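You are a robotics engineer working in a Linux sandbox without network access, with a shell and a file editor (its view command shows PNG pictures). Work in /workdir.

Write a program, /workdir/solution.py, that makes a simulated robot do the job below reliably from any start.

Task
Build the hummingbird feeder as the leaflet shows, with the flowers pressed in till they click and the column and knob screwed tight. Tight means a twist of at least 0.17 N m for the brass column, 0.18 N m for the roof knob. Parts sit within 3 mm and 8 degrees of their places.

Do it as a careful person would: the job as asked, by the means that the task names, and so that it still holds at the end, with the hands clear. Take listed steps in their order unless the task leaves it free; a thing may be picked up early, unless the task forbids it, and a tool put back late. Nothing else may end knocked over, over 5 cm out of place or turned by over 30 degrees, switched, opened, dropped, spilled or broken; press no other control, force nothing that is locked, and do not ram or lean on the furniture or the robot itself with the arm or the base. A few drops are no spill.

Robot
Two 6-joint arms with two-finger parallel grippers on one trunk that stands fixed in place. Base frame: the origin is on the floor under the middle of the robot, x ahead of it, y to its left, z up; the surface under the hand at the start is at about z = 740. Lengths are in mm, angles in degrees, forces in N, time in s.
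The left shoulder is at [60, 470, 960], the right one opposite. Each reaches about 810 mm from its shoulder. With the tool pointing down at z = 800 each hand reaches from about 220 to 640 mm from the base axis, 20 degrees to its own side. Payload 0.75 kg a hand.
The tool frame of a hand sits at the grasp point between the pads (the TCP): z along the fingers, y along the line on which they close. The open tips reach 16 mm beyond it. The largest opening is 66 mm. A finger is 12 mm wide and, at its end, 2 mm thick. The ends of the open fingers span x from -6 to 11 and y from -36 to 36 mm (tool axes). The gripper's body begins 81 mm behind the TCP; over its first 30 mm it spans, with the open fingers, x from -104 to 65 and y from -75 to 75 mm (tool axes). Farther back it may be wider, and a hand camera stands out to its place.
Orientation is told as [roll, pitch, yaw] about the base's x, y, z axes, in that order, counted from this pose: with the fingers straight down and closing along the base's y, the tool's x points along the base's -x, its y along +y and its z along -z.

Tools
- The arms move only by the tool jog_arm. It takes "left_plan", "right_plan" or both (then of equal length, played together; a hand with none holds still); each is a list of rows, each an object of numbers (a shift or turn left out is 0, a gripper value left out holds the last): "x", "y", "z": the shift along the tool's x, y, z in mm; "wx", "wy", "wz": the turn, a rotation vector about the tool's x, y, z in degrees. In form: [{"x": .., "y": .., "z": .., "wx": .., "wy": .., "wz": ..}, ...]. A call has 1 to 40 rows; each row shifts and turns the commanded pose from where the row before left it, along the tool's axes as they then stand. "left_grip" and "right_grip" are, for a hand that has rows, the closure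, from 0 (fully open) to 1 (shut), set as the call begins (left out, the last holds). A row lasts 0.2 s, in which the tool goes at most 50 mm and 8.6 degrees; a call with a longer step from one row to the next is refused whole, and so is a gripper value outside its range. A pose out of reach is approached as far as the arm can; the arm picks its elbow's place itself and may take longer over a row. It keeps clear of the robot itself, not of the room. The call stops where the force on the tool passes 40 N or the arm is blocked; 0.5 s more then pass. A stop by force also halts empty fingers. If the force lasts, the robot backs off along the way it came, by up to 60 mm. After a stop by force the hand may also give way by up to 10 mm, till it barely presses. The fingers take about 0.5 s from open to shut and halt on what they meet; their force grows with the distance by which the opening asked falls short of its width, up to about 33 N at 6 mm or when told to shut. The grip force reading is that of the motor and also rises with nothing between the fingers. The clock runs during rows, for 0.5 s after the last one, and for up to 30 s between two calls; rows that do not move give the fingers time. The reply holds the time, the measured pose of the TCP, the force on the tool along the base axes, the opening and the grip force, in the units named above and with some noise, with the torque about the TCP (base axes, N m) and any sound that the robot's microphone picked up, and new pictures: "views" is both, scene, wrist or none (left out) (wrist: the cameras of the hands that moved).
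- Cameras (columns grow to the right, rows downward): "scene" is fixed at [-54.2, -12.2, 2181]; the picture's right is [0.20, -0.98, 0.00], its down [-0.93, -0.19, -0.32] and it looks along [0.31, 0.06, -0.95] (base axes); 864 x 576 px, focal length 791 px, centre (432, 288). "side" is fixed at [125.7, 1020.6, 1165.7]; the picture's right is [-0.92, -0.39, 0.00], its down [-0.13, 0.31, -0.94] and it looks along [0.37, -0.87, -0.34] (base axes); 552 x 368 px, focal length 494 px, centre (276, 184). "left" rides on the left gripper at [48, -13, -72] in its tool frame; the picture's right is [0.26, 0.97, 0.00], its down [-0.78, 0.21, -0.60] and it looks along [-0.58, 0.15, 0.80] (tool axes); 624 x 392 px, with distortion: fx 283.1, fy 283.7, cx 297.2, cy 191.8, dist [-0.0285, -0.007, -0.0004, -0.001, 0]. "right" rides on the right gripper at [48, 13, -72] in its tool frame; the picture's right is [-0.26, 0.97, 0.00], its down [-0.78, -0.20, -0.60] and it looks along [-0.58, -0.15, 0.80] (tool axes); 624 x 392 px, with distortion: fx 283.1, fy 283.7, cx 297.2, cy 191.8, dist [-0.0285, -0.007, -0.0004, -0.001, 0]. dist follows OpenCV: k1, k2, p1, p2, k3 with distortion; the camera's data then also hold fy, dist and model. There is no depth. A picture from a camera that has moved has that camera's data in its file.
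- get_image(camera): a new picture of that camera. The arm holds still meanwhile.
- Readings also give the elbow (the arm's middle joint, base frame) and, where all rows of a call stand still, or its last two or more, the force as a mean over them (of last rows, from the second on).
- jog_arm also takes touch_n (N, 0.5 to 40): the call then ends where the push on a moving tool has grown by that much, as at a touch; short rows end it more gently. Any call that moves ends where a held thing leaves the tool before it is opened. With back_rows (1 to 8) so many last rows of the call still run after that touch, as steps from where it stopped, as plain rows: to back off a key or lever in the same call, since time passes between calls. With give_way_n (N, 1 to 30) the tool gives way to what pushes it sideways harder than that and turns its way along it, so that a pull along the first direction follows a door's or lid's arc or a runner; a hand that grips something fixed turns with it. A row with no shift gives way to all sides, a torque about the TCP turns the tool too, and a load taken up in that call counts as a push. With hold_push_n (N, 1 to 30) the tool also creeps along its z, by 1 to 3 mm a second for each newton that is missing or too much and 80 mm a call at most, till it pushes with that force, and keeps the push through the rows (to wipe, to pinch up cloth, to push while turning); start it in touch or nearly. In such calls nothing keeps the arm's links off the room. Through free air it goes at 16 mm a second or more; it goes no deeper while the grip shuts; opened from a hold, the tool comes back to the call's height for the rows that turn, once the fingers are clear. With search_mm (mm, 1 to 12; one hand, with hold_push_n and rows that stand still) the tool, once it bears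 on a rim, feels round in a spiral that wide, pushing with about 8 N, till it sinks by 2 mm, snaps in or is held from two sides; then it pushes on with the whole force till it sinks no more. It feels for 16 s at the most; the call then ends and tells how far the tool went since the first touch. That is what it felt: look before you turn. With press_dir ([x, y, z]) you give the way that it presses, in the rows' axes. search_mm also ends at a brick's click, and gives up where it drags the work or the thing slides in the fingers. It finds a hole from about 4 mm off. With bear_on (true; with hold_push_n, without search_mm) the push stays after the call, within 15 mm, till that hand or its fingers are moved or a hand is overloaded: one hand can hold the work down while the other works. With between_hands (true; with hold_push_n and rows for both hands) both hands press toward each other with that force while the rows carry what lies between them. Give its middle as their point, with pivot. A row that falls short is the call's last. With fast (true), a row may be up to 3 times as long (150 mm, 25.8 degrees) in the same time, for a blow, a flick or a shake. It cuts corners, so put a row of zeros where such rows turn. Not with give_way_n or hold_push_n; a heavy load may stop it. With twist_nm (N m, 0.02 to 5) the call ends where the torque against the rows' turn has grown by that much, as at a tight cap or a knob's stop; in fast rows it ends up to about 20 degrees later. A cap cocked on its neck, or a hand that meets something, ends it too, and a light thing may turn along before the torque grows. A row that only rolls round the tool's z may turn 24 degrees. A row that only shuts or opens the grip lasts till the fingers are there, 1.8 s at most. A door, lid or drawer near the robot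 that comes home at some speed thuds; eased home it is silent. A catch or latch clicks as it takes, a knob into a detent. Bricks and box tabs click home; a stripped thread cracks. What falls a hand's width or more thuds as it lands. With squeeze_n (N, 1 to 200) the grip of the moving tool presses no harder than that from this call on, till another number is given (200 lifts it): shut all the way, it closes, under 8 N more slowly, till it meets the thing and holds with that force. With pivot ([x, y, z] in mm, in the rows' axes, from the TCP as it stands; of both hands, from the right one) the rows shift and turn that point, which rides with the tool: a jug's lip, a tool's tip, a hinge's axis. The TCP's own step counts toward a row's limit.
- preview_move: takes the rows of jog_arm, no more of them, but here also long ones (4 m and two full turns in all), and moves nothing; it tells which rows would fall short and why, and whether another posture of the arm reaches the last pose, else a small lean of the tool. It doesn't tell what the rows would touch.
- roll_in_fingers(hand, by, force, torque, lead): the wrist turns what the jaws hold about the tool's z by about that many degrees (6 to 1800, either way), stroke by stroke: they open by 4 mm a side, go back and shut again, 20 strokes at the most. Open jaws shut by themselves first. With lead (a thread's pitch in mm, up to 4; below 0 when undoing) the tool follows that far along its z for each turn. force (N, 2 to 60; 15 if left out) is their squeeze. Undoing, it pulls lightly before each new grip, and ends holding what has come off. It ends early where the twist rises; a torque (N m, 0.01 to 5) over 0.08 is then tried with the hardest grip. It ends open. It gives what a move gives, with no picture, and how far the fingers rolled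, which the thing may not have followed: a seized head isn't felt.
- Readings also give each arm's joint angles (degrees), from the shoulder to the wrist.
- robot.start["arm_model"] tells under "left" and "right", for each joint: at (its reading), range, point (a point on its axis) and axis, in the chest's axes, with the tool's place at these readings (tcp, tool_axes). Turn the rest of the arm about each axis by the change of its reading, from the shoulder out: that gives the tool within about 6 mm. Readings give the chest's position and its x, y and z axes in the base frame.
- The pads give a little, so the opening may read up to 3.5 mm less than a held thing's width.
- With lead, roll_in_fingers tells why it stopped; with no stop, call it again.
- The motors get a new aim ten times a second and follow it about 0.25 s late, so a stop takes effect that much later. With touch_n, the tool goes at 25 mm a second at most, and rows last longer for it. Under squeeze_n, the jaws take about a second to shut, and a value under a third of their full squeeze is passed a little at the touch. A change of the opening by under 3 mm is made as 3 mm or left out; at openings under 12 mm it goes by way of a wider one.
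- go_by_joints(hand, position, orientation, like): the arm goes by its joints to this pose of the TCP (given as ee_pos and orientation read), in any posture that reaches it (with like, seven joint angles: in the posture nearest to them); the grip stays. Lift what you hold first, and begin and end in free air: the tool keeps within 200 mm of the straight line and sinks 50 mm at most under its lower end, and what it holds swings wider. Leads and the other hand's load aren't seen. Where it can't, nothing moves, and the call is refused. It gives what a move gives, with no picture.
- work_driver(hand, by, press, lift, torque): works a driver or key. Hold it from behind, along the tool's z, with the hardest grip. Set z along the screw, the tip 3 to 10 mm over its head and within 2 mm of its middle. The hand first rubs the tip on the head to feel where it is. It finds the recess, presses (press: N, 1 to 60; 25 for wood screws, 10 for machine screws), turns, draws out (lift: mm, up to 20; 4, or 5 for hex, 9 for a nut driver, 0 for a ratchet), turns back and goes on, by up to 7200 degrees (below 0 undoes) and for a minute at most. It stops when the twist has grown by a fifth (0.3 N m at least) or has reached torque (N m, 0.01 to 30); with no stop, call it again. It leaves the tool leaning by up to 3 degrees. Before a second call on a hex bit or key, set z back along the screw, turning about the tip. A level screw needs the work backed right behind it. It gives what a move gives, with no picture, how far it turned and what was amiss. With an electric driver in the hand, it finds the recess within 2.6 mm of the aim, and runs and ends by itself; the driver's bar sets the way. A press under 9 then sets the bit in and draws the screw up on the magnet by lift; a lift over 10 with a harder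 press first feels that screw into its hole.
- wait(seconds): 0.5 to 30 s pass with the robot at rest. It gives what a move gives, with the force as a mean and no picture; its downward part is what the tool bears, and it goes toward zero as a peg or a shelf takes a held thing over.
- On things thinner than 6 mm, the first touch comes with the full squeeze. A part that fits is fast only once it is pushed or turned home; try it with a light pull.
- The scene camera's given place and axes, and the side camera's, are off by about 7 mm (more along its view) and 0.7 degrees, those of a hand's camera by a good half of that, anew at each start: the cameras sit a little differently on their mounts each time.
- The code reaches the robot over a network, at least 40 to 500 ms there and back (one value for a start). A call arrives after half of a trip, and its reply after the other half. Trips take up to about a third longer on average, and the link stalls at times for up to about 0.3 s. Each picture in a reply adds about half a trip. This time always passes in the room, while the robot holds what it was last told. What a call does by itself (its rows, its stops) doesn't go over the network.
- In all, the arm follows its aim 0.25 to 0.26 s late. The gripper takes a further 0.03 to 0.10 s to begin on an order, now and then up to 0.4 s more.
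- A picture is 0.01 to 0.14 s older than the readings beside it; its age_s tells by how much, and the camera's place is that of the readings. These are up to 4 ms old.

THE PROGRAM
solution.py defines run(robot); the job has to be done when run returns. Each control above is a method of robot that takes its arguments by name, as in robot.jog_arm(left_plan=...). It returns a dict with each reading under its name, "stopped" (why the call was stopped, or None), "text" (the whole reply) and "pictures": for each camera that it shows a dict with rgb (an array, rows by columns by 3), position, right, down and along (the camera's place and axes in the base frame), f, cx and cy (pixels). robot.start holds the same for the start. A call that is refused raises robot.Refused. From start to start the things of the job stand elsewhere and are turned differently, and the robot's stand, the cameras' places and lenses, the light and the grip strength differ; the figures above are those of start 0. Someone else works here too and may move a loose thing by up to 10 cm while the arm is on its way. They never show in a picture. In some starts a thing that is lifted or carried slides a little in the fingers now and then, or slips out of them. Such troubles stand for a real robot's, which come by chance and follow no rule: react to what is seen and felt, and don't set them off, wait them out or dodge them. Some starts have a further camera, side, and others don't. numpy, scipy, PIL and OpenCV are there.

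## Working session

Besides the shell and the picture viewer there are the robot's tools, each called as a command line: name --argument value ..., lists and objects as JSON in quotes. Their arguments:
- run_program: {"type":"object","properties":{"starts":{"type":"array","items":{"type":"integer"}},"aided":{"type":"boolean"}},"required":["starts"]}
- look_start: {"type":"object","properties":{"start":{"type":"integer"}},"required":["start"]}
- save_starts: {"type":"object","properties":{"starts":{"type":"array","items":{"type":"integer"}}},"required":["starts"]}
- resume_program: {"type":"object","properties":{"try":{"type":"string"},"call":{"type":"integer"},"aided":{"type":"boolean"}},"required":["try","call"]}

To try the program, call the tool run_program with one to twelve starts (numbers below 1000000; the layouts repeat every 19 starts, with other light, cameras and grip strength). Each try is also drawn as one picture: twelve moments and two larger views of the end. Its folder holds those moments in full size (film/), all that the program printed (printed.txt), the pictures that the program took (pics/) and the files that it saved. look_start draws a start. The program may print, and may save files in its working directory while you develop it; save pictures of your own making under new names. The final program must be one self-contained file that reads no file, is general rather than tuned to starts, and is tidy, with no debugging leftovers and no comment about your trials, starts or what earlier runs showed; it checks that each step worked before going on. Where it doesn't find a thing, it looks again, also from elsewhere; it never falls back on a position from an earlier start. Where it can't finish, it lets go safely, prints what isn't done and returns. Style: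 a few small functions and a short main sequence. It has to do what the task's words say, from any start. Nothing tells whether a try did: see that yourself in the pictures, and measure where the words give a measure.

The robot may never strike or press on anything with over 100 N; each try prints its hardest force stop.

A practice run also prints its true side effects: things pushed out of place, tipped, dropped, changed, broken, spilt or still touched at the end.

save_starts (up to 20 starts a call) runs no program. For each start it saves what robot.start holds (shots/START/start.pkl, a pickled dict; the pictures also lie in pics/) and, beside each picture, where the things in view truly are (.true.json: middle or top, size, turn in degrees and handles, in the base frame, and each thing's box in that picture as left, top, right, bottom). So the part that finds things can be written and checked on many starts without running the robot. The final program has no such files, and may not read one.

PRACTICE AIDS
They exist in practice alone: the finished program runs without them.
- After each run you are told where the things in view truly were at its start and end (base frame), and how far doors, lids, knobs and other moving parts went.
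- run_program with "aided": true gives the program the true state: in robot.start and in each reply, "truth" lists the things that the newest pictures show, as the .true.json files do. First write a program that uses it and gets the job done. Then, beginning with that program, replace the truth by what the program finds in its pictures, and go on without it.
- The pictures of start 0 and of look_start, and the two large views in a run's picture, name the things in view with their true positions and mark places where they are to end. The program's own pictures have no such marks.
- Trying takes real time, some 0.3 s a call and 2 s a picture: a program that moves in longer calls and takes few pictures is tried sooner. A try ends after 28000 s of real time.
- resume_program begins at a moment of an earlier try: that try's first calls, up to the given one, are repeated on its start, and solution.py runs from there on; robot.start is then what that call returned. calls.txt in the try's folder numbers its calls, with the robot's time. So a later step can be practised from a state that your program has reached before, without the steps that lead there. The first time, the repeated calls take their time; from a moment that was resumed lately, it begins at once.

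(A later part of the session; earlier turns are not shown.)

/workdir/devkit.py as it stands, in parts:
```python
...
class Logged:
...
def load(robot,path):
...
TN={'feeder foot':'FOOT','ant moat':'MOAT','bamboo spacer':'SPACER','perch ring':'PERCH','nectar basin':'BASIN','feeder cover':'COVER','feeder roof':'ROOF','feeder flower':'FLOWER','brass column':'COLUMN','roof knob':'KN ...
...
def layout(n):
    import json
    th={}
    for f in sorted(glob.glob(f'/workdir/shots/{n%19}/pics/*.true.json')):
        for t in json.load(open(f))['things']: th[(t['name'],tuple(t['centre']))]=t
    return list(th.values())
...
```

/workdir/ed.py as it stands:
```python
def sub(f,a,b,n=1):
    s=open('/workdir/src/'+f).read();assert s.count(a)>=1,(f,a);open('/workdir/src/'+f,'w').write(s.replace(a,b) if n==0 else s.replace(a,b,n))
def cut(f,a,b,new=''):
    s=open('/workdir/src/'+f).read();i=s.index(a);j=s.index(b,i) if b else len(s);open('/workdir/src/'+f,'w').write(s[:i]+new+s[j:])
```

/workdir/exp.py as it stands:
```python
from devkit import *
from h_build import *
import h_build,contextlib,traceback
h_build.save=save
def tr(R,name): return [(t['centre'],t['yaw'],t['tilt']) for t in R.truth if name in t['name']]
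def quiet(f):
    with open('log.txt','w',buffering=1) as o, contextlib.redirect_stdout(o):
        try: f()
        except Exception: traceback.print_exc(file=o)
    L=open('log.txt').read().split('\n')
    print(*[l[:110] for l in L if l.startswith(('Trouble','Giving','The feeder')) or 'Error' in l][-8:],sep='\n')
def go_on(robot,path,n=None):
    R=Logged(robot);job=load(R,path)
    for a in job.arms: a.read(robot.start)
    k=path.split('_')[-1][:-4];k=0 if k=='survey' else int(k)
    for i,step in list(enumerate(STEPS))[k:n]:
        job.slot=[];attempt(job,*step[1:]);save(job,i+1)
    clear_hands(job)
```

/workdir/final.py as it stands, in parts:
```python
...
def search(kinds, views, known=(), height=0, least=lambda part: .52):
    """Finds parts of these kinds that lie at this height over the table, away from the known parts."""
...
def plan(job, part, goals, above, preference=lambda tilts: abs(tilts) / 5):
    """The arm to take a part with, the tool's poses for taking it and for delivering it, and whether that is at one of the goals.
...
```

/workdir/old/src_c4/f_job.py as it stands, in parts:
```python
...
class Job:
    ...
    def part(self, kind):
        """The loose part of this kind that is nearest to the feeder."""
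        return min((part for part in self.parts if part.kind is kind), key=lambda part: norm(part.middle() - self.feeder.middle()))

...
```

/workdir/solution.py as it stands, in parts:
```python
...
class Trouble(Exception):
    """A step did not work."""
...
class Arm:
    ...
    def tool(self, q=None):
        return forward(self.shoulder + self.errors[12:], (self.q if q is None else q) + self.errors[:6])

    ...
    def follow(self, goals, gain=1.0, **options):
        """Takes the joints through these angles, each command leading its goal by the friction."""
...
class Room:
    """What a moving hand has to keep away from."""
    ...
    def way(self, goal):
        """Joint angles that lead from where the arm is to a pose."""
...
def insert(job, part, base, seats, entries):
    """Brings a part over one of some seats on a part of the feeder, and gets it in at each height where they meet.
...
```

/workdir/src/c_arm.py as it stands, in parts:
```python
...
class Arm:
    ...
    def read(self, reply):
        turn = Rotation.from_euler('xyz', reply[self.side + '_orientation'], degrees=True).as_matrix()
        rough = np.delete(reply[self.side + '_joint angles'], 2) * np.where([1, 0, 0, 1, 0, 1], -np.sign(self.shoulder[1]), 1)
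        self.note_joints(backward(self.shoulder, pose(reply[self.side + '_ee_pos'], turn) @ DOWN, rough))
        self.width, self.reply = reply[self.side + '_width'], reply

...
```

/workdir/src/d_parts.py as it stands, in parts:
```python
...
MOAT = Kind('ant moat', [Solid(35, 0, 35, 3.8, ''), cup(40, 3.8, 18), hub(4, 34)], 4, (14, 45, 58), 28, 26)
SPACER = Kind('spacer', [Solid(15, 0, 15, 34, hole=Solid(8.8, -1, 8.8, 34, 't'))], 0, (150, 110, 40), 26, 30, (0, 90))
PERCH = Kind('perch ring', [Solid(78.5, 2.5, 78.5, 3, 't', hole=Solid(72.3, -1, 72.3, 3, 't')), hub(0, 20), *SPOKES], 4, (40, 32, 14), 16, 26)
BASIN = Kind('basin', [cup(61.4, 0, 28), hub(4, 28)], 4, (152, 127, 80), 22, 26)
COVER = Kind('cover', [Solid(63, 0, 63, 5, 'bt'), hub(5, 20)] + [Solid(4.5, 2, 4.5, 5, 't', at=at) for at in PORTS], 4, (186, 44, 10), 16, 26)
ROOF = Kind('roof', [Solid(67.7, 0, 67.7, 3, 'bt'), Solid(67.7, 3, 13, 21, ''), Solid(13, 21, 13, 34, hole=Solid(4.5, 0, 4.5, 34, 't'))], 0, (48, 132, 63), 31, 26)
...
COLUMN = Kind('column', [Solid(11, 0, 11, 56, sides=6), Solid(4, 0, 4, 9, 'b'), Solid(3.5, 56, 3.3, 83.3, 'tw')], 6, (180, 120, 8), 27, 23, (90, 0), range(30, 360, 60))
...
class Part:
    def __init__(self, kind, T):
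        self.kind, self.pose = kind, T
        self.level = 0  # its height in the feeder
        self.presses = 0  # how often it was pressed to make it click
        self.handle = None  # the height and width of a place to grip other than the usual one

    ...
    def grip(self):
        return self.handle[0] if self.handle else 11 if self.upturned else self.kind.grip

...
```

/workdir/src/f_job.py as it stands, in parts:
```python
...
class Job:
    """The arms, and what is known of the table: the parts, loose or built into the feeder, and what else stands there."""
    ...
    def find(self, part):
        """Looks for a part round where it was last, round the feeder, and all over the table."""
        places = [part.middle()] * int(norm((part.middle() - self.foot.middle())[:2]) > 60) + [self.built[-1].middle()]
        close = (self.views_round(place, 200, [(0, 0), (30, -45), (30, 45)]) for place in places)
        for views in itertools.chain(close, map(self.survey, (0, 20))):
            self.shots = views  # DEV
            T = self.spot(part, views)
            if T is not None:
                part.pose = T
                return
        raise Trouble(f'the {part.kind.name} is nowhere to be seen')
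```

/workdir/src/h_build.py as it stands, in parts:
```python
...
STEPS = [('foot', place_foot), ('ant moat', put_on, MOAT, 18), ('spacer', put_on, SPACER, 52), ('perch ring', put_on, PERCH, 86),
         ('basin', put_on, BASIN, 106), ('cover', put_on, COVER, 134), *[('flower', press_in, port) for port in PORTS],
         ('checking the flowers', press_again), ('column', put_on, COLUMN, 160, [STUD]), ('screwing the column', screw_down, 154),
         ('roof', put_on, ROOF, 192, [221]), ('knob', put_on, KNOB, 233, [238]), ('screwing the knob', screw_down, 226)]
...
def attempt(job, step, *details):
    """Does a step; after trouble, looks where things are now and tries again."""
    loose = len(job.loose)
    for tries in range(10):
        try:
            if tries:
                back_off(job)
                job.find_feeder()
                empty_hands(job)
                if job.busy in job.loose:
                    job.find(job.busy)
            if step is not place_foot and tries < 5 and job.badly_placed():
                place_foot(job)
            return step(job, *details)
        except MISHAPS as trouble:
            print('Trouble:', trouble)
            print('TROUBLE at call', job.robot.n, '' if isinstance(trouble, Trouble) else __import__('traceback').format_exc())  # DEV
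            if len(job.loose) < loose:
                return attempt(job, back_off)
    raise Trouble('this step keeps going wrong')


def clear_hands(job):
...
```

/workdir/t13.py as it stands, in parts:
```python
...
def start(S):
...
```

run_program --starts '[67,68,69,70,71,72,73,74]'

```text
start 67: the program ran to its end; ended at 1586 s after 791 calls; force stops 0; side effects: none; picture: runs/051_start67/film.png
truly, at the start (base frame, mm): feeder foot middle [382.0, 4.0, 824.0], turned -169.0 degrees; ant moat middle [377.0, 153.0, 757.0], turned 57.0 degrees; bamboo spacer middle [366.0, 248.0, 757.0], turned -138.0 degrees; perch ring middle [501.0, 331.0, 750.0], turned -90.0 degrees; nectar basin middle [542.0, 103.0, 754.0], turned -77.0 degrees; feeder cover middle [525.0, -156.0, 750.0], turned -86.0 degrees; feeder roof middle [549.0, -314.0, 757.0], turned -91.0 degrees; feeder flower middle [388.0, -342.0, 753.0], turned -167.0 degrees; feeder flower middle [559.0, -42.0, 753.0], turned -85.0 degrees; feeder flower middle [340.0, -306.0, 753.0], turned 6.0 degrees; feeder flower middle [343.0, -221.0, 753.0], turned -94.0 degrees; brass column middle [404.0, -403.0, 751.0], turned 161.0 degrees; roof knob middle [359.0, -142.0, 755.0], turned 77.0 degrees; shaft cap middle [435.0, -491.0, 758.0], turned -90.0 degrees; hummingbird feeder leaflet middle [729.0, 217.0, 873.0], turned -90.0 degrees
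truly, at the end (base frame, mm): feeder foot middle [393.0, 81.0, 824.0], turned -139.0 degrees; ant moat middle [392.0, 81.0, 775.0], turned 41.0 degrees; bamboo spacer middle [393.0, 80.0, 809.0], turned -119.0 degrees; perch ring middle [393.0, 81.0, 836.0], turned -146.0 degrees; nectar basin middle [393.0, 81.0, 860.0], turned -51.0 degrees; feeder cover middle [393.0, 81.0, 884.0], turned -141.0 degrees; feeder roof middle [393.0, 81.0, 949.0], turned 17.0 degrees; feeder flower middle [360.0, 53.0, 880.0], turned 23.0 degrees; feeder flower middle [420.0, 47.0, 880.0], turned -79.0 degrees; feeder flower middle [366.0, 114.0, 880.0], turned 96.0 degrees; feeder flower middle [427.0, 108.0, 880.0], turned 11.0 degrees; brass column middle [393.0, 81.0, 936.0], turned -101.0 degrees; roof knob middle [393.0, 81.0, 981.0], turned -97.0 degrees; shaft cap middle [435.0, -491.0, 758.0], turned -90.0 degrees; steel thumb nut middle [435.0, -561.0, 757.0], turned -90.0 degrees; little crank middle [500.0, -579.0, 781.0], turned -90.0 degrees
Trouble: the right hand did not get there
The feeder is built.

start 68: the program ran to its end; ended at 1620 s after 855 calls; force stops 0; side effects: none; picture: runs/051_start68/film.png
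truly, at the start (base frame, mm): feeder foot middle [478.0, -79.0, 824.0], turned -68.0 degrees; ant moat middle [330.0, 67.0, 757.0], turned -163.0 degrees; bamboo spacer middle [296.0, -264.0, 757.0], turned 80.0 degrees; perch ring middle [422.0, 325.0, 750.0], turned -36.0 degrees; nectar basin middle [474.0, 122.0, 754.0], turned 171.0 degrees; feeder cover middle [480.0, -240.0, 750.0], turned -89.0 degrees; feeder roof middle [496.0, -405.0, 757.0], turned -88.0 degrees; feeder flower middle [389.0, -472.0, 761.0], turned 139.0 degrees; feeder flower middle [345.0, -104.0, 753.0], turned 13.0 degrees; feeder flower middle [306.0, -162.0, 753.0], turned 38.0 degrees; feeder flower middle [303.0, -486.0, 753.0], turned 27.0 degrees; brass column middle [415.0, -518.0, 751.0], turned 73.0 degrees; roof knob middle [313.0, -322.0, 755.0], turned -179.0 degrees; crab trap leaflet middle [681.0, -307.0, 873.0], turned 90.0 degrees; shaft cap middle [385.0, -591.0, 758.0], turned -90.0 degrees; steel thumb nut middle [385.0, -661.0, 757.0], turned -90.0 degrees
truly, at the end (base frame, mm): feeder foot middle [407.0, -79.0, 824.0], turned -136.0 degrees; ant moat middle [407.0, -80.0, 775.0], turned 134.0 degrees; bamboo spacer middle [406.0, -79.0, 809.0], turned -58.0 degrees; perch ring middle [407.0, -79.0, 836.0], turned -143.0 degrees; nectar basin middle [407.0, -79.0, 860.0], turned 130.0 degrees; feeder cover middle [407.0, -79.0, 884.0], turned -51.0 degrees; feeder roof middle [407.0, -79.0, 949.0], turned -101.0 degrees; feeder flower middle [374.0, -106.0, 880.0], turned 115.0 degrees; feeder flower middle [380.0, -46.0, 880.0], turned 97.0 degrees; feeder flower middle [440.0, -52.0, 880.0], turned 85.0 degrees; feeder flower middle [434.0, -112.0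, 880.0], turned 42.0 degrees; brass column middle [407.0, -79.0, 936.0], turned 65.0 degrees; roof knob middle [407.0, -79.0, 981.0], turned -68.0 degrees; shaft cap middle [385.0, -591.0, 758.0], turned -90.0 degrees; steering oar middle [570.0, 566.0, 782.0], turned -90.0 degrees; steel thumb nut middle [385.0, -661.0, 757.0], turned -90.0 degrees
Trouble: the basin is not in the fingers
The feeder is built.

start 69: the program ran to its end; ended at 1555 s after 885 calls; force stops 0; side effects: none; picture: runs/051_start69/film.png
truly, at the start (base frame, mm): feeder foot middle [508.0, 54.0, 824.0], turned -107.0 degrees; ant moat middle [354.0, 95.0, 757.0], turned 73.0 degrees; bamboo spacer middle [376.0, 310.0, 757.0], turned 172.0 degrees; perch ring middle [528.0, 377.0, 750.0], turned -90.0 degrees; nectar basin middle [530.0, 215.0, 754.0], turned -86.0 degrees; feeder cover middle [529.0, -109.0, 750.0], turned 176.0 degrees; feeder roof middle [540.0, -277.0, 757.0], turned -102.0 degrees; feeder flower middle [388.0, -80.0, 753.0], turned 110.0 degrees; feeder flower middle [347.0, -269.0, 753.0], turned -124.0 degrees; feeder flower middle [336.0, -195.0, 753.0], turned 16.0 degrees; feeder flower middle [354.0, -379.0, 753.0], turned 64.0 degrees; brass column middle [347.0, -9.0, 751.0], turned 16.0 degrees; roof knob middle [369.0, -139.0, 755.0], turned -136.0 degrees; shaft cap middle [435.0, -441.0, 758.0], turned -90.0 degrees
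truly, at the end (base frame, mm): feeder foot middle [379.0, 119.0, 824.0], turned -68.0 degrees; ant moat middle [379.0, 120.0, 775.0], turned 21.0 degrees; bamboo spacer middle [379.0, 120.0, 809.0], turned 117.0 degrees; perch ring middle [379.0, 119.0, 836.0], turned -163.0 degrees; nectar basin middle [379.0, 119.0, 860.0], turned -162.0 degrees; feeder cover middle [379.0, 119.0, 884.0], turned 109.0 degrees; feeder roof middle [379.0, 119.0, 949.0], turned -2.0 degrees; feeder flower middle [393.0, 78.0, 880.0], turned 62.0 degrees; feeder flower middle [365.0, 159.0, 880.0], turned -27.0 degrees; feeder flower middle [420.0, 132.0, 880.0], turned 140.0 degrees; feeder flower middle [338.0, 105.0, 880.0], turned 170.0 degrees; brass column middle [379.0, 119.0, 936.0], turned 151.0 degrees; roof knob middle [379.0, 119.0, 981.0], turned 144.0 degrees; shaft cap middle [435.0, -441.0, 758.0], turned -90.0 degrees; steel thumb nut middle [435.0, -511.0, 757.0], turned -90.0 degrees; little crank middle [500.0, -529.0, 781.0], turned -90.0 degrees
Trouble: the ant moat is not where it was
The feeder is built.

start 70: the program ran to its end; ended at 5190 s after 1509 calls; force stops 0; side effects: none; picture: runs/051_start70/film.png
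truly, at the start (base frame, mm): feeder foot middle [445.0, 67.0, 824.0], turned -92.0 degrees; ant moat middle [354.0, 249.0, 757.0], turned -116.0 degrees; bamboo spacer middle [308.0, 32.0, 757.0], turned -57.0 degrees; perch ring middle [452.0, 437.0, 750.0], turned 105.0 degrees; nectar basin middle [485.0, 218.0, 754.0], turned -91.0 degrees; feeder cover middle [484.0, -91.0, 750.0], turned -94.0 degrees; feeder roof middle [486.0, -274.0, 757.0], turned 91.0 degrees; feeder flower middle [374.0, -29.0, 753.0], turned 94.0 degrees; feeder flower middle [293.0, 121.0, 753.0], turned -70.0 degrees; feeder flower middle [278.0, -217.0, 753.0], turned -176.0 degrees; feeder flower middle [280.0, -134.0, 753.0], turned 53.0 degrees; brass column middle [328.0, -99.0, 751.0], turned -91.0 degrees; roof knob middle [316.0, -414.0, 755.0], turned -74.0 degrees; shaft cap middle [385.0, -441.0, 758.0], turned -90.0 degrees; crab trap leaflet middle [681.0, -157.0, 873.0], turned 90.0 degrees; steel thumb nut middle [385.0, -511.0, 757.0], turned -90.0 degrees
truly, at the end (base frame, mm): feeder foot middle [360.0, 122.0, 824.0], turned 137.0 degrees; ant moat middle [360.0, 123.0, 775.0], turned -132.0 degrees; bamboo spacer middle [359.0, 121.0, 809.0], turned -95.0 degrees; perch ring middle [360.0, 123.0, 836.0], turned 47.0 degrees; nectar basin middle [361.0, 122.0, 860.0], turned -42.0 degrees; feeder cover middle [360.0, 122.0, 884.0], turned -132.0 degrees; feeder roof middle [486.0, -274.0, 757.0], turned 91.0 degrees; feeder flower middle [392.0, 94.0, 880.0], turned 48.0 degrees; feeder flower middle [389.0, 154.0, 881.0], turned 75.0 degrees; feeder flower middle [332.0, 90.0, 880.0], turned -28.0 degrees; feeder flower middle [329.0, 151.0, 880.0],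 turned 80.0 degrees; brass column middle [143.0, -176.0, 57.0], turned 177.0 degrees; roof knob middle [316.0, -414.0, 755.0], turned -74.0 degrees; shaft cap middle [385.0, -441.0, 758.0], turned -90.0 degrees; steel thumb nut middle [385.0, -511.0, 757.0], turned -90.0 degrees; little crank middle [450.0, -529.0, 781.0], turned -90.0 degrees
Trouble: the right hand was stopped: stopped in row 2 (right hand): the held thing left the tool; the commanded pose is now the measured one
Trouble: the column is nowhere to be seen
Trouble: the column is not where it was
Trouble: the column is nowhere to be seen
Trouble: the column is nowhere to be seen
Trouble: the column is nowhere to be seen
Trouble: the column is nowhere to be seen
Trouble: the column is nowhere to be seen
Trouble: the column is nowhere to be seen
Trouble: the column is nowhere to be seen
Giving up, as this step keeps going wrong. Not done: column, screwing the column, roof, knob, screwing the knob

start 71: the program ran to its end; ended at 1546 s after 884 calls; force stops 0; side effects: none; picture: runs/051_start71/film.png
truly, at the start (base frame, mm): feeder foot middle [463.0, 15.0, 824.0], turned -84.0 degrees; ant moat middle [301.0, 249.0, 757.0], turned -141.0 degrees; bamboo spacer middle [302.0, 86.0, 757.0], turned 85.0 degrees; perch ring middle [462.0, 322.0, 750.0], turned -97.0 degrees; nectar basin middle [500.0, 159.0, 754.0], turned -90.0 degrees; feeder cover middle [495.0, -159.0, 750.0], turned -100.0 degrees; feeder roof middle [488.0, -317.0, 757.0], turned -90.0 degrees; feeder flower middle [388.0, 133.0, 753.0], turned 148.0 degrees; feeder flower middle [308.0, -2.0, 753.0], turned -108.0 degrees; feeder flower middle [357.0, -40.0, 753.0], turned 173.0 degrees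; feeder flower middle [301.0, -74.0, 753.0], turned -50.0 degrees; brass column middle [383.0, -437.0, 757.0], turned 90.0 degrees; roof knob middle [296.0, -382.0, 755.0], turned -106.0 degrees; shaft cap middle [385.0, -491.0, 758.0], turned -90.0 degrees; crab trap leaflet middle [681.0, -207.0, 873.0], turned 90.0 degrees; steel thumb nut middle [385.0, -561.0, 757.0], turned -90.0 degrees
truly, at the end (base frame, mm): feeder foot middle [418.0, 103.0, 824.0], turned -50.0 degrees; ant moat middle [418.0, 103.0, 775.0], turned -140.0 degrees; bamboo spacer middle [418.0, 102.0, 809.0], turned 44.0 degrees; perch ring middle [418.0, 103.0, 836.0], turned -145.0 degrees; nectar basin middle [418.0, 103.0, 860.0], turned -52.0 degrees; feeder cover middle [418.0, 103.0, 884.0], turned -143.0 degrees; feeder roof middle [418.0, 103.0, 949.0], turned 32.0 degrees; feeder flower middle [444.0, 68.0, 880.0], turned 81.0 degrees; feeder flower middle [453.0, 128.0, 880.0], turned 18.0 degrees; feeder flower middle [392.0, 137.0, 880.0], turned 86.0 degrees; feeder flower middle [384.0, 77.0, 880.0], turned -93.0 degrees; brass column middle [418.0, 103.0, 936.0], turned -177.0 degrees; roof knob middle [418.0, 103.0, 981.0], turned -177.0 degrees; shaft cap middle [385.0, -491.0, 758.0], turned -90.0 degrees; steel thumb nut middle [385.0, -561.0, 757.0], turned -90.0 degrees; little crank middle [450.0, -579.0, 781.0], turned -90.0 degrees
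Trouble: the flower is not where it was
The feeder is built.

start 72: the program ran to its end; ended at 1703 s after 976 calls; force stops 0; side effects: none; picture: runs/051_start72/film.png
truly, at the start (base frame, mm): feeder foot middle [520.0, -48.0, 824.0], turned -89.0 degrees; ant moat middle [342.0, 121.0, 757.0], turned 55.0 degrees; bamboo spacer middle [382.0, 16.0, 757.0], turned 23.0 degrees; perch ring middle [471.0, 301.0, 750.0], turned -180.0 degrees; nectar basin middle [506.0, 127.0, 754.0], turned -156.0 degrees; feeder cover middle [538.0, -207.0, 750.0], turned -96.0 degrees; feeder roof middle [516.0, -386.0, 757.0], turned 123.0 degrees; feeder flower middle [423.0, -47.0, 753.0], turned 134.0 degrees; feeder flower middle [349.0, -57.0, 753.0], turned 116.0 degrees; feeder flower middle [352.0, -197.0, 753.0], turned -132.0 degrees; feeder flower middle [426.0, -121.0, 753.0], turned 108.0 degrees; brass column middle [370.0, -273.0, 751.0], turned 178.0 degrees; roof knob middle [340.0, -350.0, 755.0], turned -107.0 degrees; hummingbird feeder leaflet middle [729.0, 167.0, 873.0], turned -90.0 degrees
truly, at the end (base frame, mm): feeder foot middle [385.0, -76.0, 824.0], turned 37.0 degrees; ant moat middle [385.0, -76.0, 775.0], turned -145.0 degrees; bamboo spacer middle [385.0, -75.0, 809.0], turned -63.0 degrees; perch ring middle [384.0, -75.0, 836.0], turned -147.0 degrees; nectar basin middle [385.0, -76.0, 860.0], turned 123.0 degrees; feeder cover middle [384.0, -76.0, 884.0], turned -147.0 degrees; feeder roof middle [385.0, -76.0, 949.0], turned 163.0 degrees; feeder flower middle [361.0, -40.0, 880.0], turned 121.0 degrees; feeder flower middle [348.0, -99.0, 880.0], turned 63.0 degrees; feeder flower middle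 [408.0, -112.0, 880.0], turned 35.0 degrees; feeder flower middle [421.0, -53.0, 880.0], turned -43.0 degrees; brass column middle [385.0, -76.0, 936.0], turned 57.0 degrees; roof knob middle [385.0, -76.0, 981.0], turned 61.0 degrees; shaft cap middle [435.0, -541.0, 758.0], turned -90.0 degrees; steel thumb nut middle [435.0, -611.0, 757.0], turned -90.0 degrees; little crank middle [500.0, -629.0, 781.0], turned -90.0 degrees
Trouble: the feeder is not where it was
The feeder is built.

start 73: the program ran to its end; ended at 1375 s after 785 calls; force stops 0; side effects: none; picture: runs/051_start73/film.png
truly, at the start (base frame, mm): feeder foot middle [479.0, 1.0, 824.0], turned -78.0 degrees; ant moat middle [345.0, 121.0, 757.0], turned -2.0 degrees; bamboo spacer middle [297.0, 4.0, 757.0], turned -56.0 degrees; perch ring middle [454.0, 407.0, 750.0], turned 89.0 degrees; nectar basin middle [490.0, 202.0, 754.0], turned -100.0 degrees; feeder cover middle [500.0, -148.0, 750.0], turned -90.0 degrees; feeder roof middle [478.0, -344.0, 757.0], turned -2.0 degrees; feeder flower middle [297.0, -144.0, 753.0], turned -113.0 degrees; feeder flower middle [363.0, -88.0, 753.0], turned 20.0 degrees; feeder flower middle [293.0, -401.0, 753.0], turned -27.0 degrees; feeder flower middle [375.0, -416.0, 753.0], turned 1.0 degrees; brass column middle [426.0, -210.0, 751.0], turned -10.0 degrees; roof knob middle [309.0, -303.0, 755.0], turned 121.0 degrees; shaft cap middle [385.0, -491.0, 758.0], turned -90.0 degrees; steel thumb nut middle [385.0, -561.0, 757.0], turned -90.0 degrees; little crank middle [450.0, -579.0, 781.0], turned -90.0 degrees
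truly, at the end (base frame, mm): feeder foot middle [393.0, 84.0, 824.0], turned -53.0 degrees; ant moat middle [393.0, 85.0, 775.0], turned -53.0 degrees; bamboo spacer middle [392.0, 83.0, 809.0], turned -153.0 degrees; perch ring middle [393.0, 84.0, 836.0], turned 34.0 degrees; nectar basin middle [393.0, 84.0, 860.0], turned -57.0 degrees; feeder cover middle [393.0, 84.0, 884.0], turned -144.0 degrees; feeder roof middle [393.0, 84.0, 949.0], turned -63.0 degrees; feeder flower middle [428.0, 109.0, 880.0], turned -119.0 degrees; feeder flower middle [418.0, 49.0, 880.0], turned -22.0 degrees; feeder flower middle [368.0, 119.0, 880.0], turned -176.0 degrees; feeder flower middle [358.0, 59.0, 880.0], turned 126.0 degrees; brass column middle [393.0, 84.0, 936.0], turned 136.0 degrees; roof knob middle [393.0, 84.0, 981.0], turned -39.0 degrees; shaft cap middle [385.0, -491.0, 758.0], turned -90.0 degrees; steel thumb nut middle [385.0, -561.0, 757.0], turned -90.0 degrees; little crank middle [450.0, -579.0, 781.0], turned -90.0 degrees
The feeder is built.

start 74: the program ran to its end; ended at 1702 s after 836 calls; force stops 0; side effects: none; picture: runs/051_start74/film.png
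truly, at the start (base frame, mm): feeder foot middle [516.0, -93.0, 824.0], turned -94.0 degrees; ant moat middle [363.0, 138.0, 757.0], turned -20.0 degrees; bamboo spacer middle [386.0, -1.0, 757.0], turned -64.0 degrees; perch ring middle [503.0, 316.0, 750.0], turned 169.0 degrees; nectar basin middle [504.0, 106.0, 754.0], turned -82.0 degrees; feeder cover middle [546.0, -244.0, 750.0], turned -84.0 degrees; feeder roof middle [539.0, -417.0, 757.0], turned -90.0 degrees; feeder flower middle [343.0, -342.0, 753.0], turned -79.0 degrees; feeder flower middle [345.0, -535.0, 753.0], turned -20.0 degrees; feeder flower middle [309.0, -402.0, 753.0], turned 99.0 degrees; feeder flower middle [416.0, -403.0, 761.0], turned -52.0 degrees; brass column middle [440.0, -455.0, 759.0], turned 0.0 degrees; roof knob middle [351.0, -75.0, 755.0], turned 138.0 degrees; hummingbird feeder leaflet middle [729.0, 117.0, 873.0], turned -90.0 degrees; shaft cap middle [435.0, -591.0, 758.0], turned -90.0 degrees; crab trap leaflet middle [731.0, -307.0, 873.0], turned 90.0 degrees
truly, at the end (base frame, mm): feeder foot middle [375.0, -118.0, 824.0], turned -142.0 degrees; ant moat middle [375.0, -118.0, 775.0], turned -143.0 degrees; bamboo spacer middle [375.0, -118.0, 809.0], turned -31.0 degrees; perch ring middle [375.0, -119.0, 836.0], turned -143.0 degrees; nectar basin middle [376.0, -118.0, 860.0], turned -57.0 degrees; feeder cover middle [375.0, -118.0, 884.0], turned -59.0 degrees; feeder roof middle [375.0, -118.0, 949.0], turned -105.0 degrees; feeder flower middle [412.0, -96.0, 880.0], turned -74.0 degrees; feeder flower middle [398.0, -155.0, 880.0], turned 37.0 degrees; feeder flower middle [339.0, -141.0, 880.0], turned 139.0 degrees; feeder flower middle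 [353.0, -82.0, 880.0], turned -32.0 degrees; brass column middle [375.0, -118.0, 936.0], turned -59.0 degrees; roof knob middle [375.0, -118.0, 981.0], turned 157.0 degrees; shaft cap middle [435.0, -591.0, 758.0], turned -90.0 degrees; steel thumb nut middle [435.0, -661.0, 757.0], turned -90.0 degrees; steering oar middle [620.0, 566.0, 782.0], turned -90.0 degrees
The feeder is built.
```

```bash
cd /workdir; ls runs/051_start70 | head; grep -n -i "left the tool\|stopped" runs/051_start70/calls.txt | head -5 | cut -c1-300; head -5 runs/051_start70/calls.txt | cut -c1-400
```

```text
calls.txt
film
film.png
pics
printed.txt
solution.py
1 3.4 s jog_arm
2 8.1 s jog_arm
3 8.6 s get_image
4 12.7 s jog_arm
5 13.2 s get_image
```

View /workdir/runs/051_start70/film.png

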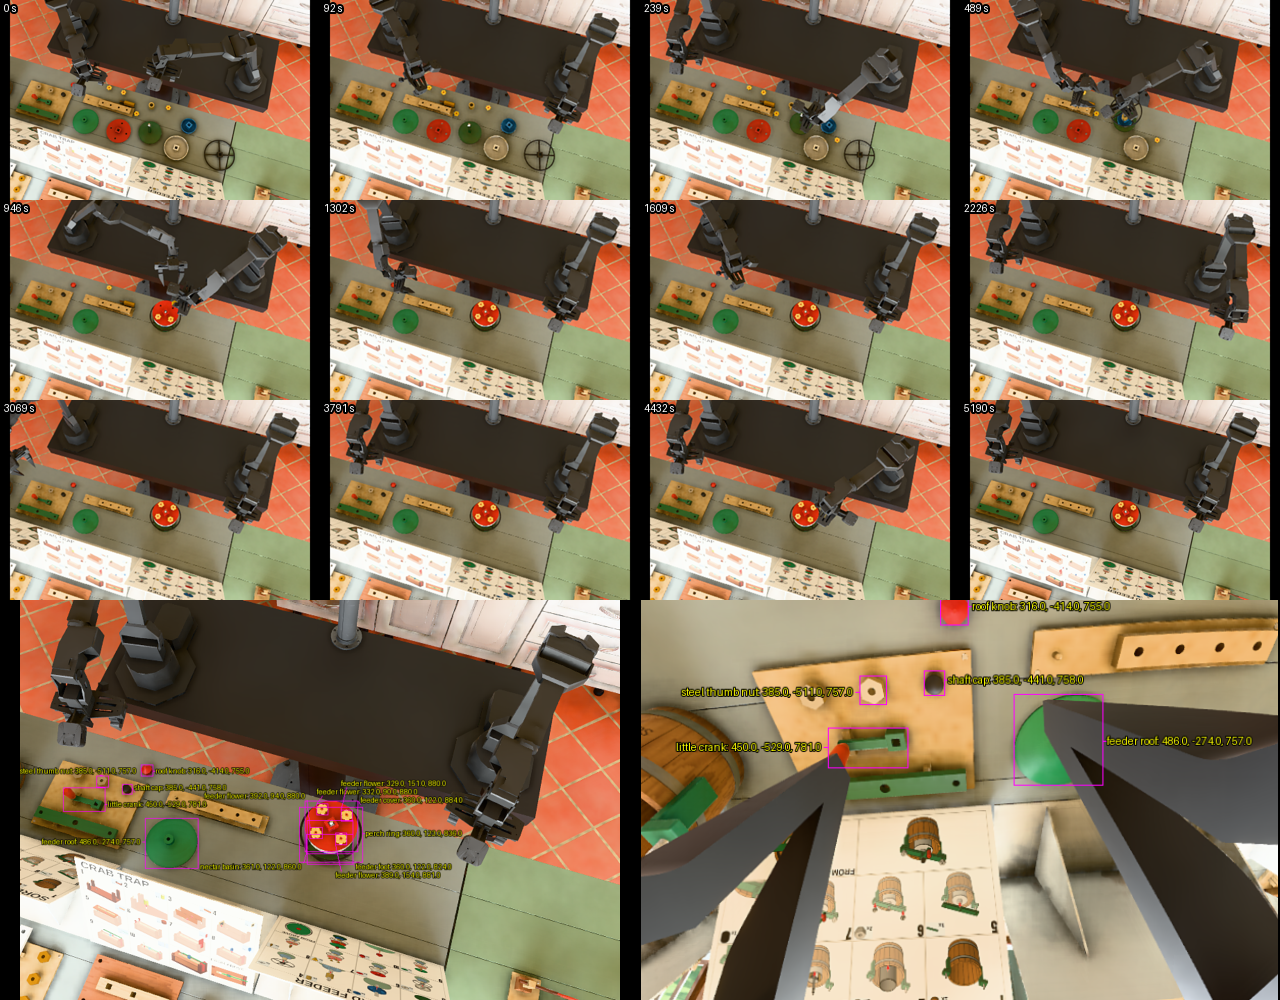

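```bash
cd /workdir; awk '$2>1040&&$2<1260' runs/051_start70/calls.txt | awk '{printf "%s:%s%s ",$1,$2,($4=="get_image"?"*":"")}'; echo; python - <<'EOF'
import glob,json,os
calls=[l.split() for l in open('runs/051_start70/calls.txt') if 'get_image' in l]
files=sorted((f for f in glob.glob('runs/051_start70/pics/*.png') if not os.path.basename(f).startswith('000')),key=lambda f:int(os.path.basename(f).split('_')[0]))
print(len(calls),len(files))
for c,f in zip(calls,files):
    if 1040<float(c[1])<1260:
        j=json.load(open(f[:-4]+'.json')); print(c[0],c[1],f,[round(x) for x in j['position']])
EOF
```

```text
482:1043.1 483:1049.0 484:1049.5* 485:1051.6 486:1053.4 487:1054.8 488:1056.4 489:1059.1 490:1060.8 491:1062.2 492:1070.9 493:1071.4* 494:1076.8 495:1077.3* 496:1087.6 497:1089.4 498:1089.9* 499:1093.4 500:1094.7 501:1095.9 502:1098.3 503:1099.5 504:1101.4 505:1103.0 506:1104.7 507:1106.3 508:1107.9 509:1109.5 510:1111.1 511:1112.7 512:1114.4 513:1116.0 514:1117.6 515:1118.8 516:1120.7 517:1122.2 518:1131.0 519:1137.7 520:1138.2* 521:1139.7 522:1141.5 523:1143.0 524:1144.6 525:1145.8 526:1147.0 527:1148.2 528:1150.0 529:1151.3 530:1154.3 531:1155.5 532:1156.9 533:1158.7 534:1160.3 535:1169.9 536:1170.4* 537:1172.4 538:1174.3 539:1175.7 540:1176.9 541:1178.1 542:1179.7 543:1181.0 544:1182.2 545:1183.4 546:1184.6 547:1187.0 548:1188.2 549:1190.4 550:1191.6 551:1193.0 552:1194.8 553:1196.4 554:1198.6 555:1204.3 556:1207.8 557:1208.3* 558:1213.5 559:1214.0* 560:1220.1 561:1226.6 562:1227.1* 563:1232.5 564:1233.0* 565:1258.7 
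495 495
484 1049.5 runs/051_start70/pics/533_right.png [300, -172, 913]
493 1071.4 runs/051_start70/pics/543_right.png [322, 79, 1030]
495 1077.3 runs/051_start70/pics/545_left.png [354, 278, 976]
498 1089.9 runs/051_start70/pics/548_left.png [108, 170, 945]
520 1138.2 runs/051_start70/pics/571_right.png [311, -137, 904]
536 1170.4 runs/051_start70/pics/588_right.png [302, -131, 897]
557 1208.3 runs/051_start70/pics/609_left.png [232, 355, 1010]
559 1214.0 runs/051_start70/pics/611_left.png [132, 257, 1010]
562 1227.1 runs/051_start70/pics/614_right.png [121, -8, 1008]
564 1233.0 runs/051_start70/pics/617_right.png [358, -144, 1002]
```

```bash
cd /workdir; python - <<'EOF'
import cv2,numpy as np
ims=[cv2.imread(f'runs/051_start70/pics/{n}_right.png') for n in (571,588,614,617)]
cv2.imwrite('v/m.png',np.vstack([np.hstack(ims[:2]),np.hstack(ims[2:])]))
EOF
```

```text
(no output)
```

View /workdir/v/m.png

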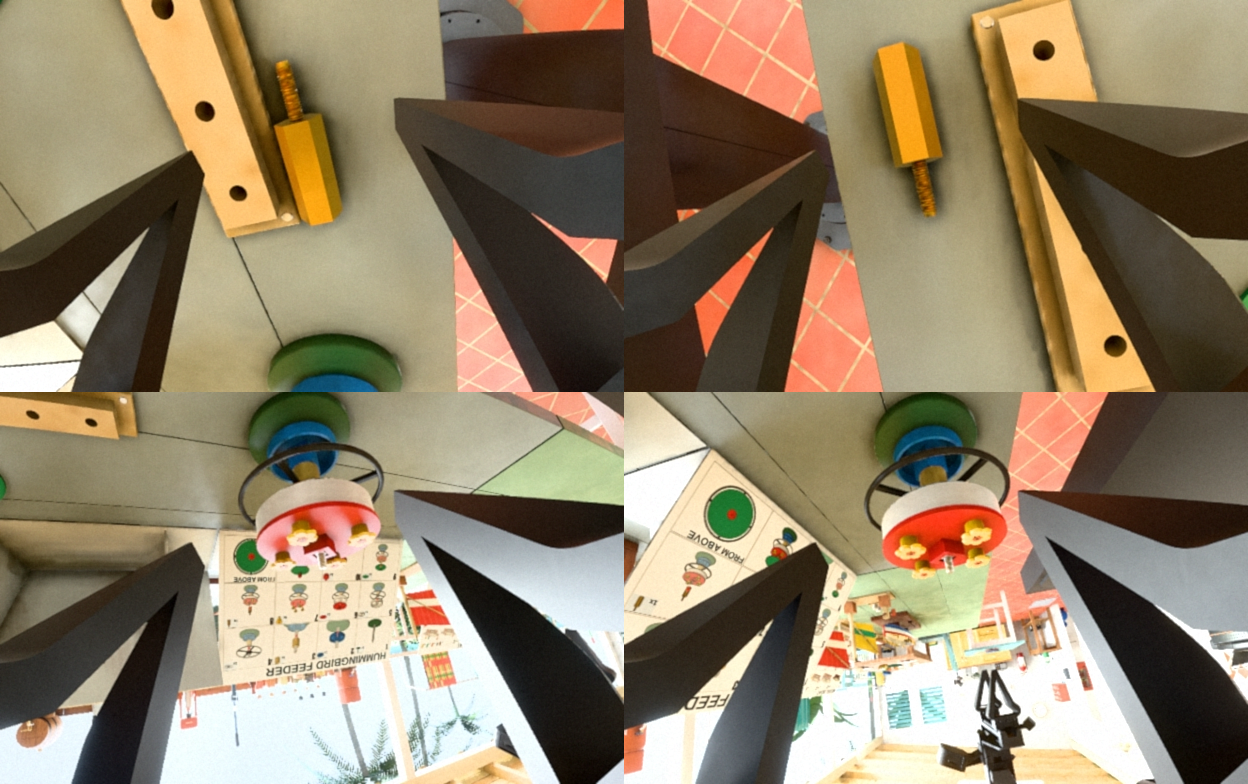

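```bash
cd /workdir; cat > t68.py <<'EOF'
import re,glob
for f in sorted(glob.glob('runs/0[345]*/calls.log')):
    d=f[:-10]
    try: log=open(d+'/log.txt').read().split('\n')
    except: continue
    C={int(l.split()[0]):l for l in open(f)}
    for i,l in enumerate(log):
        if l.startswith('Trouble') and ('left the tool' in l or 'not in the fingers' in l):
            m=re.search(r'call (\d+)',log[i+1]) 
            if not m: continue
            n=int(m[1]); plan=next((x for x in log[i::-1] if 'plan ' in x),'')
            g=next((k for k in range(n,max(0,n-60),-1) if "_grip': 1.0" in C.get(k,'')),None)
            pos=lambda k: re.search(r'\| (\[.*?\])',C[k])[1] if k in C and '| [' in C[k] else None
            found=next((x for x in log[i:i+25] if x.startswith('  found [(') or 'as expected' in x and float(x.split()[2])>.55),'')
            row=re.search(r'row \d+',l)
            print(d[5:],plan.split()[1:3],'grip',g and pos(g),'| +%s calls'%(g and n-g),'dt %.1f'%(float(C[n].split()[1])-float(C[g].split()[1])) if g else '',row and row[0],pos(n),'|',re.sub(r'array|np.float64','',found)[:90])
EOF
python t68.py
```

```text
041_start1 ['flower', 'right'] grip [292.8, -352.0, 769.9] | +0 calls dt 0.0 None [292.8, -352.0, 769.9] | 
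041_start6 ['flower', 'right'] grip [604.4, -547.0, 777.0] | +0 calls dt 0.0 None [604.4, -547.0, 777.0] | 
042_start16 ['roof', 'right'] grip [479.7, -348.6, 778.4] | +2 calls dt 3.1 row 3 [496.6, -344.2, 914.9] |   found [('roof', ([ 479.11, -344.42,  739.69]), 0, (0.82))] of [0.82]
043_start4 ['basin', 'left'] grip [530.8, 206.9, 766.5] | +2 calls dt 3.2 row 4 [539.3, 203.0, 888.7] |   as expected? 0.62 [534.4  206.61 740.65]
043_start6 ['perch', 'ring'] grip [477.2, 328.3, 763.1] | +2 calls dt 6.0 row 15 [427.1, 137.5, 1006.9] | 
043_start7 ['flower', 'left'] grip [402.9, 274.6, 776.4] | +0 calls dt 0.0 None [402.9, 274.6, 776.4] |   found [('flower', ([485.9 , 236.99, 766.05]), 179, (0.61))]
044_start18 ['flower', 'left'] grip [288.4, -114.7, 774.7] | +0 calls dt 0.0 None [288.4, -114.7, 774.7] |   found [('flower', ([ 313.59, -164.56,  768.06]), 179, (0.74))]
044_start8 ['roof', 'right'] grip [542.4, -280.7, 780.0] | +2 calls dt 3.9 row 1 [540.5, -281.5, 823.8] |   as expected? 0.84 [ 543.93 -265.59  740.39]
045_start20 ['cover', 'right'] grip [482.7, -151.1, 764.1] | +2 calls dt 2.3 row 1 [480.4, -152.6, 813.9] |   as expected? 0.79 [ 486.62 -152.76  740.58]
045_start21 ['flower', 'right'] grip [514.5, -132.1, 774.5] | +0 calls dt 0.0 None [514.5, -132.1, 774.5] |   found [('flower', ([ 583.28, -182.13,  766.35]), 177, (0.69))]
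045_start36 ['cover', 'right'] grip [550.4, -246.3, 763.1] | +2 calls dt 3.2 row 4 [558.9, -242.4, 896.5] |   as expected? 0.89 [ 554.23 -240.46  740.39]
046_start37 ['cover', 'right'] grip [499.2, -148.6, 763.1] | +2 calls dt 4.3 row 9 [482.5, -102.9, 993.8] |   as expected? 0.82 [ 501.17 -146.14  741.12]
046_start37 ['cover', 'right'] grip [504.0, -142.5, 762.9] | +2 calls dt 3.2 row 4 [510.1, -140.3, 920.5] |   as expected? 0.8 [ 505.47 -141.71  741.08]
046_start37 ['cover', 'right'] grip [508.5, -138.5, 763.1] | +2 calls dt 3.5 row 6 [509.6, -138.0, 975.3] |   as expected? 0.81 [ 510.49 -134.15  741.14]
046_start39 ['perch', 'ring'] grip [483.1, 328.4, 762.4] | +0 calls dt 0.0 None [483.1, 328.4, 762.4] |   found [('perch ring', ([421.12, 324.6 , 739.63]), 0, (0.68))]
046_start45 ['flower', 'left'] grip [327.8, 56.5, 776.8] | +0 calls dt 0.0 None [327.8, 56.5, 776.8] |   found [('flower', ([365.41,  91.16, 744.12]), 65, (0.67))]
047_start25 ['column', 'right'] grip [365.9, 50.8, 930.2] | +0 calls dt 0.0 row 1 [365.9, 50.8, 930.2] | 
047_start38 ['flower', 'left'] grip [328.0, -95.3, 779.1] | +0 calls dt 0.0 None [328.0, -95.3, 779.1] |   found [('flower', ([331.67, -12.08, 767.63]), 179, (0.57))]
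048_start48 ['column', 'right'] grip [420.1, -415.0, 759.8] | +2 calls dt 3.6 row 5 [429.1, -419.9, 882.6] |   found [('column', ([ 380.52, -428.87,  748.58]), 87, (0.69))]
048_start48 ['column', 'right'] grip [453.5, -435.1, 763.0] | +0 calls dt 0.0 None [453.5, -435.1, 763.0] |   as expected? 0.69 [ 380.44 -428.74  748.76]
048_start48 ['column', 'right'] grip [450.8, -436.7, 762.3] | +0 calls dt 0.0 None [450.8, -436.7, 762.3] |   as expected? 0.71 [ 380.52 -428.55  748.76]
048_start48 ['column', 'right'] grip [454.8, -433.0, 760.3] | +0 calls dt 0.0 None [454.8, -433.0, 760.3] |   as expected? 0.69 [ 380.45 -428.79  748.72]
048_start48 ['column', 'right'] grip [452.2, -436.8, 762.6] | +0 calls dt 0.0 None [452.2, -436.8, 762.6] |   as expected? 0.68 [ 380.72 -428.9   748.23]
048_start48 ['column', 'right'] grip [458.3, -434.2, 760.4] | +0 calls dt 0.0 None [458.3, -434.2, 760.4] |   as expected? 0.69 [ 380.48 -428.84  748.43]
048_start48 ['column', 'right'] grip [443.0, -434.0, 760.1] | +0 calls dt 0.0 None [443.0, -434.0, 760.1] |   as expected? 0.68 [ 380.48 -428.85  748.34]
048_start48 ['column', 'right'] grip [452.3, -434.2, 759.5] | +0 calls dt 0.0 None [452.3, -434.2, 759.5] |   as expected? 0.69 [ 380.59 -428.69  748.63]
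048_start48 ['column', 'right'] grip [453.9, -433.1, 759.4] | +0 calls dt 0.0 None [453.9, -433.1, 759.4] |   as expected? 0.69 [ 380.6  -428.84  748.42]
048_start48 ['column', 'right'] grip [452.8, -436.6, 761.4] | +0 calls dt 0.0 None [452.8, -436.6, 761.4] | 
049_start48 ['ant', 'moat'] grip [380.7, 150.7, 775.2] | +0 calls dt 0.0 None [380.7, 150.7, 775.2] |   found [('ant moat', ([425.3 , 205.54, 739.99]), 2, (0.69))]
049_start59 ['roof', 'right'] grip [536.4, -270.2, 775.7] | +2 calls dt 2.7 row 4 [552.7, -261.5, 924.5] |   as expected? 0.84 [ 543.43 -268.03  740.8 ]
050_start60 ['basin', 'left'] grip [527.7, 211.5, 768.3] | +2 calls dt 2.2 row 1 [526.5, 212.4, 813.6] |   as expected? 0.82 [524.56 211.24 740.09]
050_start62 ['perch', 'ring'] grip [473.1, 311.2, 764.0] | +2 calls dt 3.5 row 7 [476.2, 315.4, 996.7] |   as expected? 0.65 [483.24 308.52 738.99]
```

```bash
cd /workdir; python - <<'EOF'
from devkit import *
for n in range(19):
    th=layout(n); P=[t for t in th if t['name'] in TN]
    col=[t for t in P if 'column' in t['name']]
    cap=[t for t in th if 'shaft cap' in t['name']]
    print(n,'min x',min(t['centre'][0] for t in P),'col',[(t['centre'],t['yaw'],t['tilt']) for t in col],'cap',[t['centre'][0] for t in cap])
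EOF
grep -h "pull free" runs/0[45]*/log.txt | wc -l; grep "pull free" runs/0[45]*/log.txt | cut -c1-120
```

```text
0 min x 327.0 col [([346.0, -154.0, 751.0], -180.0, 93)] cap [435.0]
1 min x 284.0 col [([297.0, -251.0, 751.0], -1.0, 93)] cap [385.0]
2 min x 339.0 col [([360.0, -217.0, 752.0], 17.0, 91)] cap [435.0]
3 min x 332.0 col [([332.0, -276.0, 751.0], -179.0, 93)] cap [435.0]
4 min x 326.0 col [([326.0, -164.0, 751.0], -168.0, 93)] cap [435.0]
5 min x 290.0 col [([290.0, -317.0, 751.0], 58.0, 93)] cap [385.0]
6 min x 294.0 col [([388.0, -88.0, 751.0], -5.0, 93)] cap [385.0]
7 min x 293.0 col [([312.0, -232.0, 752.0], 163.0, 90)] cap [385.0]
8 min x 336.0 col [([350.0, -313.0, 751.0], -156.0, 93)] cap [435.0]
9 min x 288.0 col [([332.0, -508.0, 751.0], -2.0, 93)] cap [385.0]
10 min x 340.0 col [([404.0, -403.0, 751.0], 161.0, 93)] cap [435.0]
11 min x 296.0 col [([415.0, -518.0, 751.0], 73.0, 93)] cap [385.0]
12 min x 336.0 col [([347.0, -9.0, 751.0], 16.0, 93)] cap [435.0]
13 min x 278.0 col [([328.0, -99.0, 751.0], -91.0, 93)] cap [385.0]
14 min x 296.0 col [([384.0, -436.0, 757.0], 90.0, 83)] cap [385.0]
15 min x 340.0 col [([370.0, -273.0, 751.0], 178.0, 93)] cap [435.0]
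16 min x 293.0 col [([426.0, -210.0, 751.0], -10.0, 93)] cap [385.0]
17 min x 309.0 col [([440.0, -455.0, 759.0], 0.0, 86)] cap [435.0]
18 min x 276.0 col [([276.0, -233.0, 751.0], -34.0, 93)] cap []
20
runs/044_start18/log.txt:  pull free 20.168938273638805 [28.98  7.76  0.  ]
runs/044_start6/log.txt:  pull free 14.94945852008772 [21.21 21.21  0.  ]
runs/045_start32/log.txt:  pull free 24.560838067430556 [-28.98  -7.76   0.  ]
runs/045_start36/log.txt:  pull free 19.006154148042867 [ -7.76 -28.98   0.  ]
runs/046_start37/log.txt:  pull free 18.221919202242997 [28.98  7.76  0.  ]
runs/047_start25/log.txt:  pull free 15.824357799212168 [-21.21  21.21   0.  ]
runs/047_start44/log.txt:  pull free 16.318252075100958 [ 7.76 28.98  0.  ]
runs/048_start48/log.txt:  pull free 18.747182037007924 [-21.21  21.21   0.  ]
runs/048_start48/log.txt:  pull free 18.713076685552437 [-21.21  21.21   0.  ]
runs/048_start48/log.txt:  pull free 18.76333804811601 [-21.21  21.21   0.  ]
runs/048_start48/log.txt:  pull free 18.681559973202692 [-21.21  21.21   0.  ]
runs/048_start48/log.txt:  pull free 18.442746727350443 [-21.21  21.21   0.  ]
runs/048_start48/log.txt:  pull free 18.53523013426171 [-21.21  21.21   0.  ]
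runs/048_start48/log.txt:  pull free 18.512988543780445 [-21.21  21.21   0.  ]
runs/048_start48/log.txt:  pull free 18.644902991875576 [-21.21  21.21   0.  ]
runs/048_start48/log.txt:  pull free 18.521176427019725 [-21.21  21.21   0.  ]
runs/048_start51/log.txt:  pull free 24.691487835462453 [-28.98  -7.76   0.  ]
runs/049_start56/log.txt:  pull free 18.385653154883496 [21.21 21.21  0.  ]
runs/050_start55/log.txt:  pull free 19.95897264693768 [ -7.76 -28.98   0.  ]
runs/050_start63/log.txt:  pull free 15.336856558667602 [ 7.76 28.98  0.  ]
```

```bash
cd /workdir; cat > /tmp/e.py <<'EOF'
import sys; sys.path.insert(0,'/workdir')
from ed import *
sub('f_job.py',"""        for views in itertools.chain(close, map(self.survey, (0, 20))):
""","""        for views in itertools.chain(close, map(self.survey, (0, 20))):
""")
sub('f_job.py',"""        raise Trouble(f'the {part.kind.name} is nowhere to be seen')
""","""        part.searches += 1
        raise Trouble(f'the {part.kind.name} is nowhere to be seen')
""")
sub('d_parts.py',"""        self.presses = 0  # how often it was pressed to make it click
""","""        self.presses = self.searches = 0  # how often it was pressed to make it click, and looked for in vain
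""")
sub('h_build.py',"""                return attempt(job, back_off)
""","""                return attempt(job, back_off)
            if job.busy in job.loose and job.busy.searches > 2:
                raise
""")
EOF
python /tmp/e.py; cat > dev3.py <<'EOF'
import sys
sys.path.insert(0,'/workdir')
from exp import *
def run(robot):
    rng=np.random.default_rng(int(robot.start['pictures']['left']['rgb'].sum()))
    drops={COLUMN,[PERCH,BASIN,COVER,ROOF,MOAT,SPACER][rng.integers(6)]}
    travel=Job.travel
    def dropping(job,arm,T,**o):
        if arm.load and arm.load.kind in drops and len(job.built)>0 and job.slot:
            drops.remove(arm.load.kind)
            path=Room(job,arm).way(T);k=int(rng.integers(1,8))
            arm.follow(path[:k]);arm.grip(arm.width+8);print('DROPPED',arm.load.kind.name,k,arm.tool()[:3,3]);arm.grip(0)
            raise Trouble('dev drop')
        return travel(job,arm,T,**o)
    Job.travel=dropping
    if rng.integers(3)==0:
        def fake(job): job.arms[0].clicks-=1;print('FAKE POP')
        def unfake(job): job.arms[0].clicks+=1
        h_build.STEPS.insert(10,('fake',fake));h_build.STEPS.insert(12,('unfake',unfake))
    quiet(lambda: h_build.run(Logged(robot)))
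EOF
cp solution.py final_051.py; cp dev3.py solution.py; python -c "import solution"; sed -n '/^STEPS/,/^$/p' src/h_build.py
```

```text
STEPS = [('foot', place_foot), ('ant moat', put_on, MOAT, 18), ('spacer', put_on, SPACER, 52), ('perch ring', put_on, PERCH, 86),
         ('basin', put_on, BASIN, 106), ('cover', put_on, COVER, 134), *[('flower', press_in, port) for port in PORTS],
         ('checking the flowers', press_again), ('column', put_on, COLUMN, 160, [STUD]), ('screwing the column', screw_down, 154),
         ('roof', put_on, ROOF, 192, [221]), ('knob', put_on, KNOB, 233, [238]), ('screwing the knob', screw_down, 226)]
```

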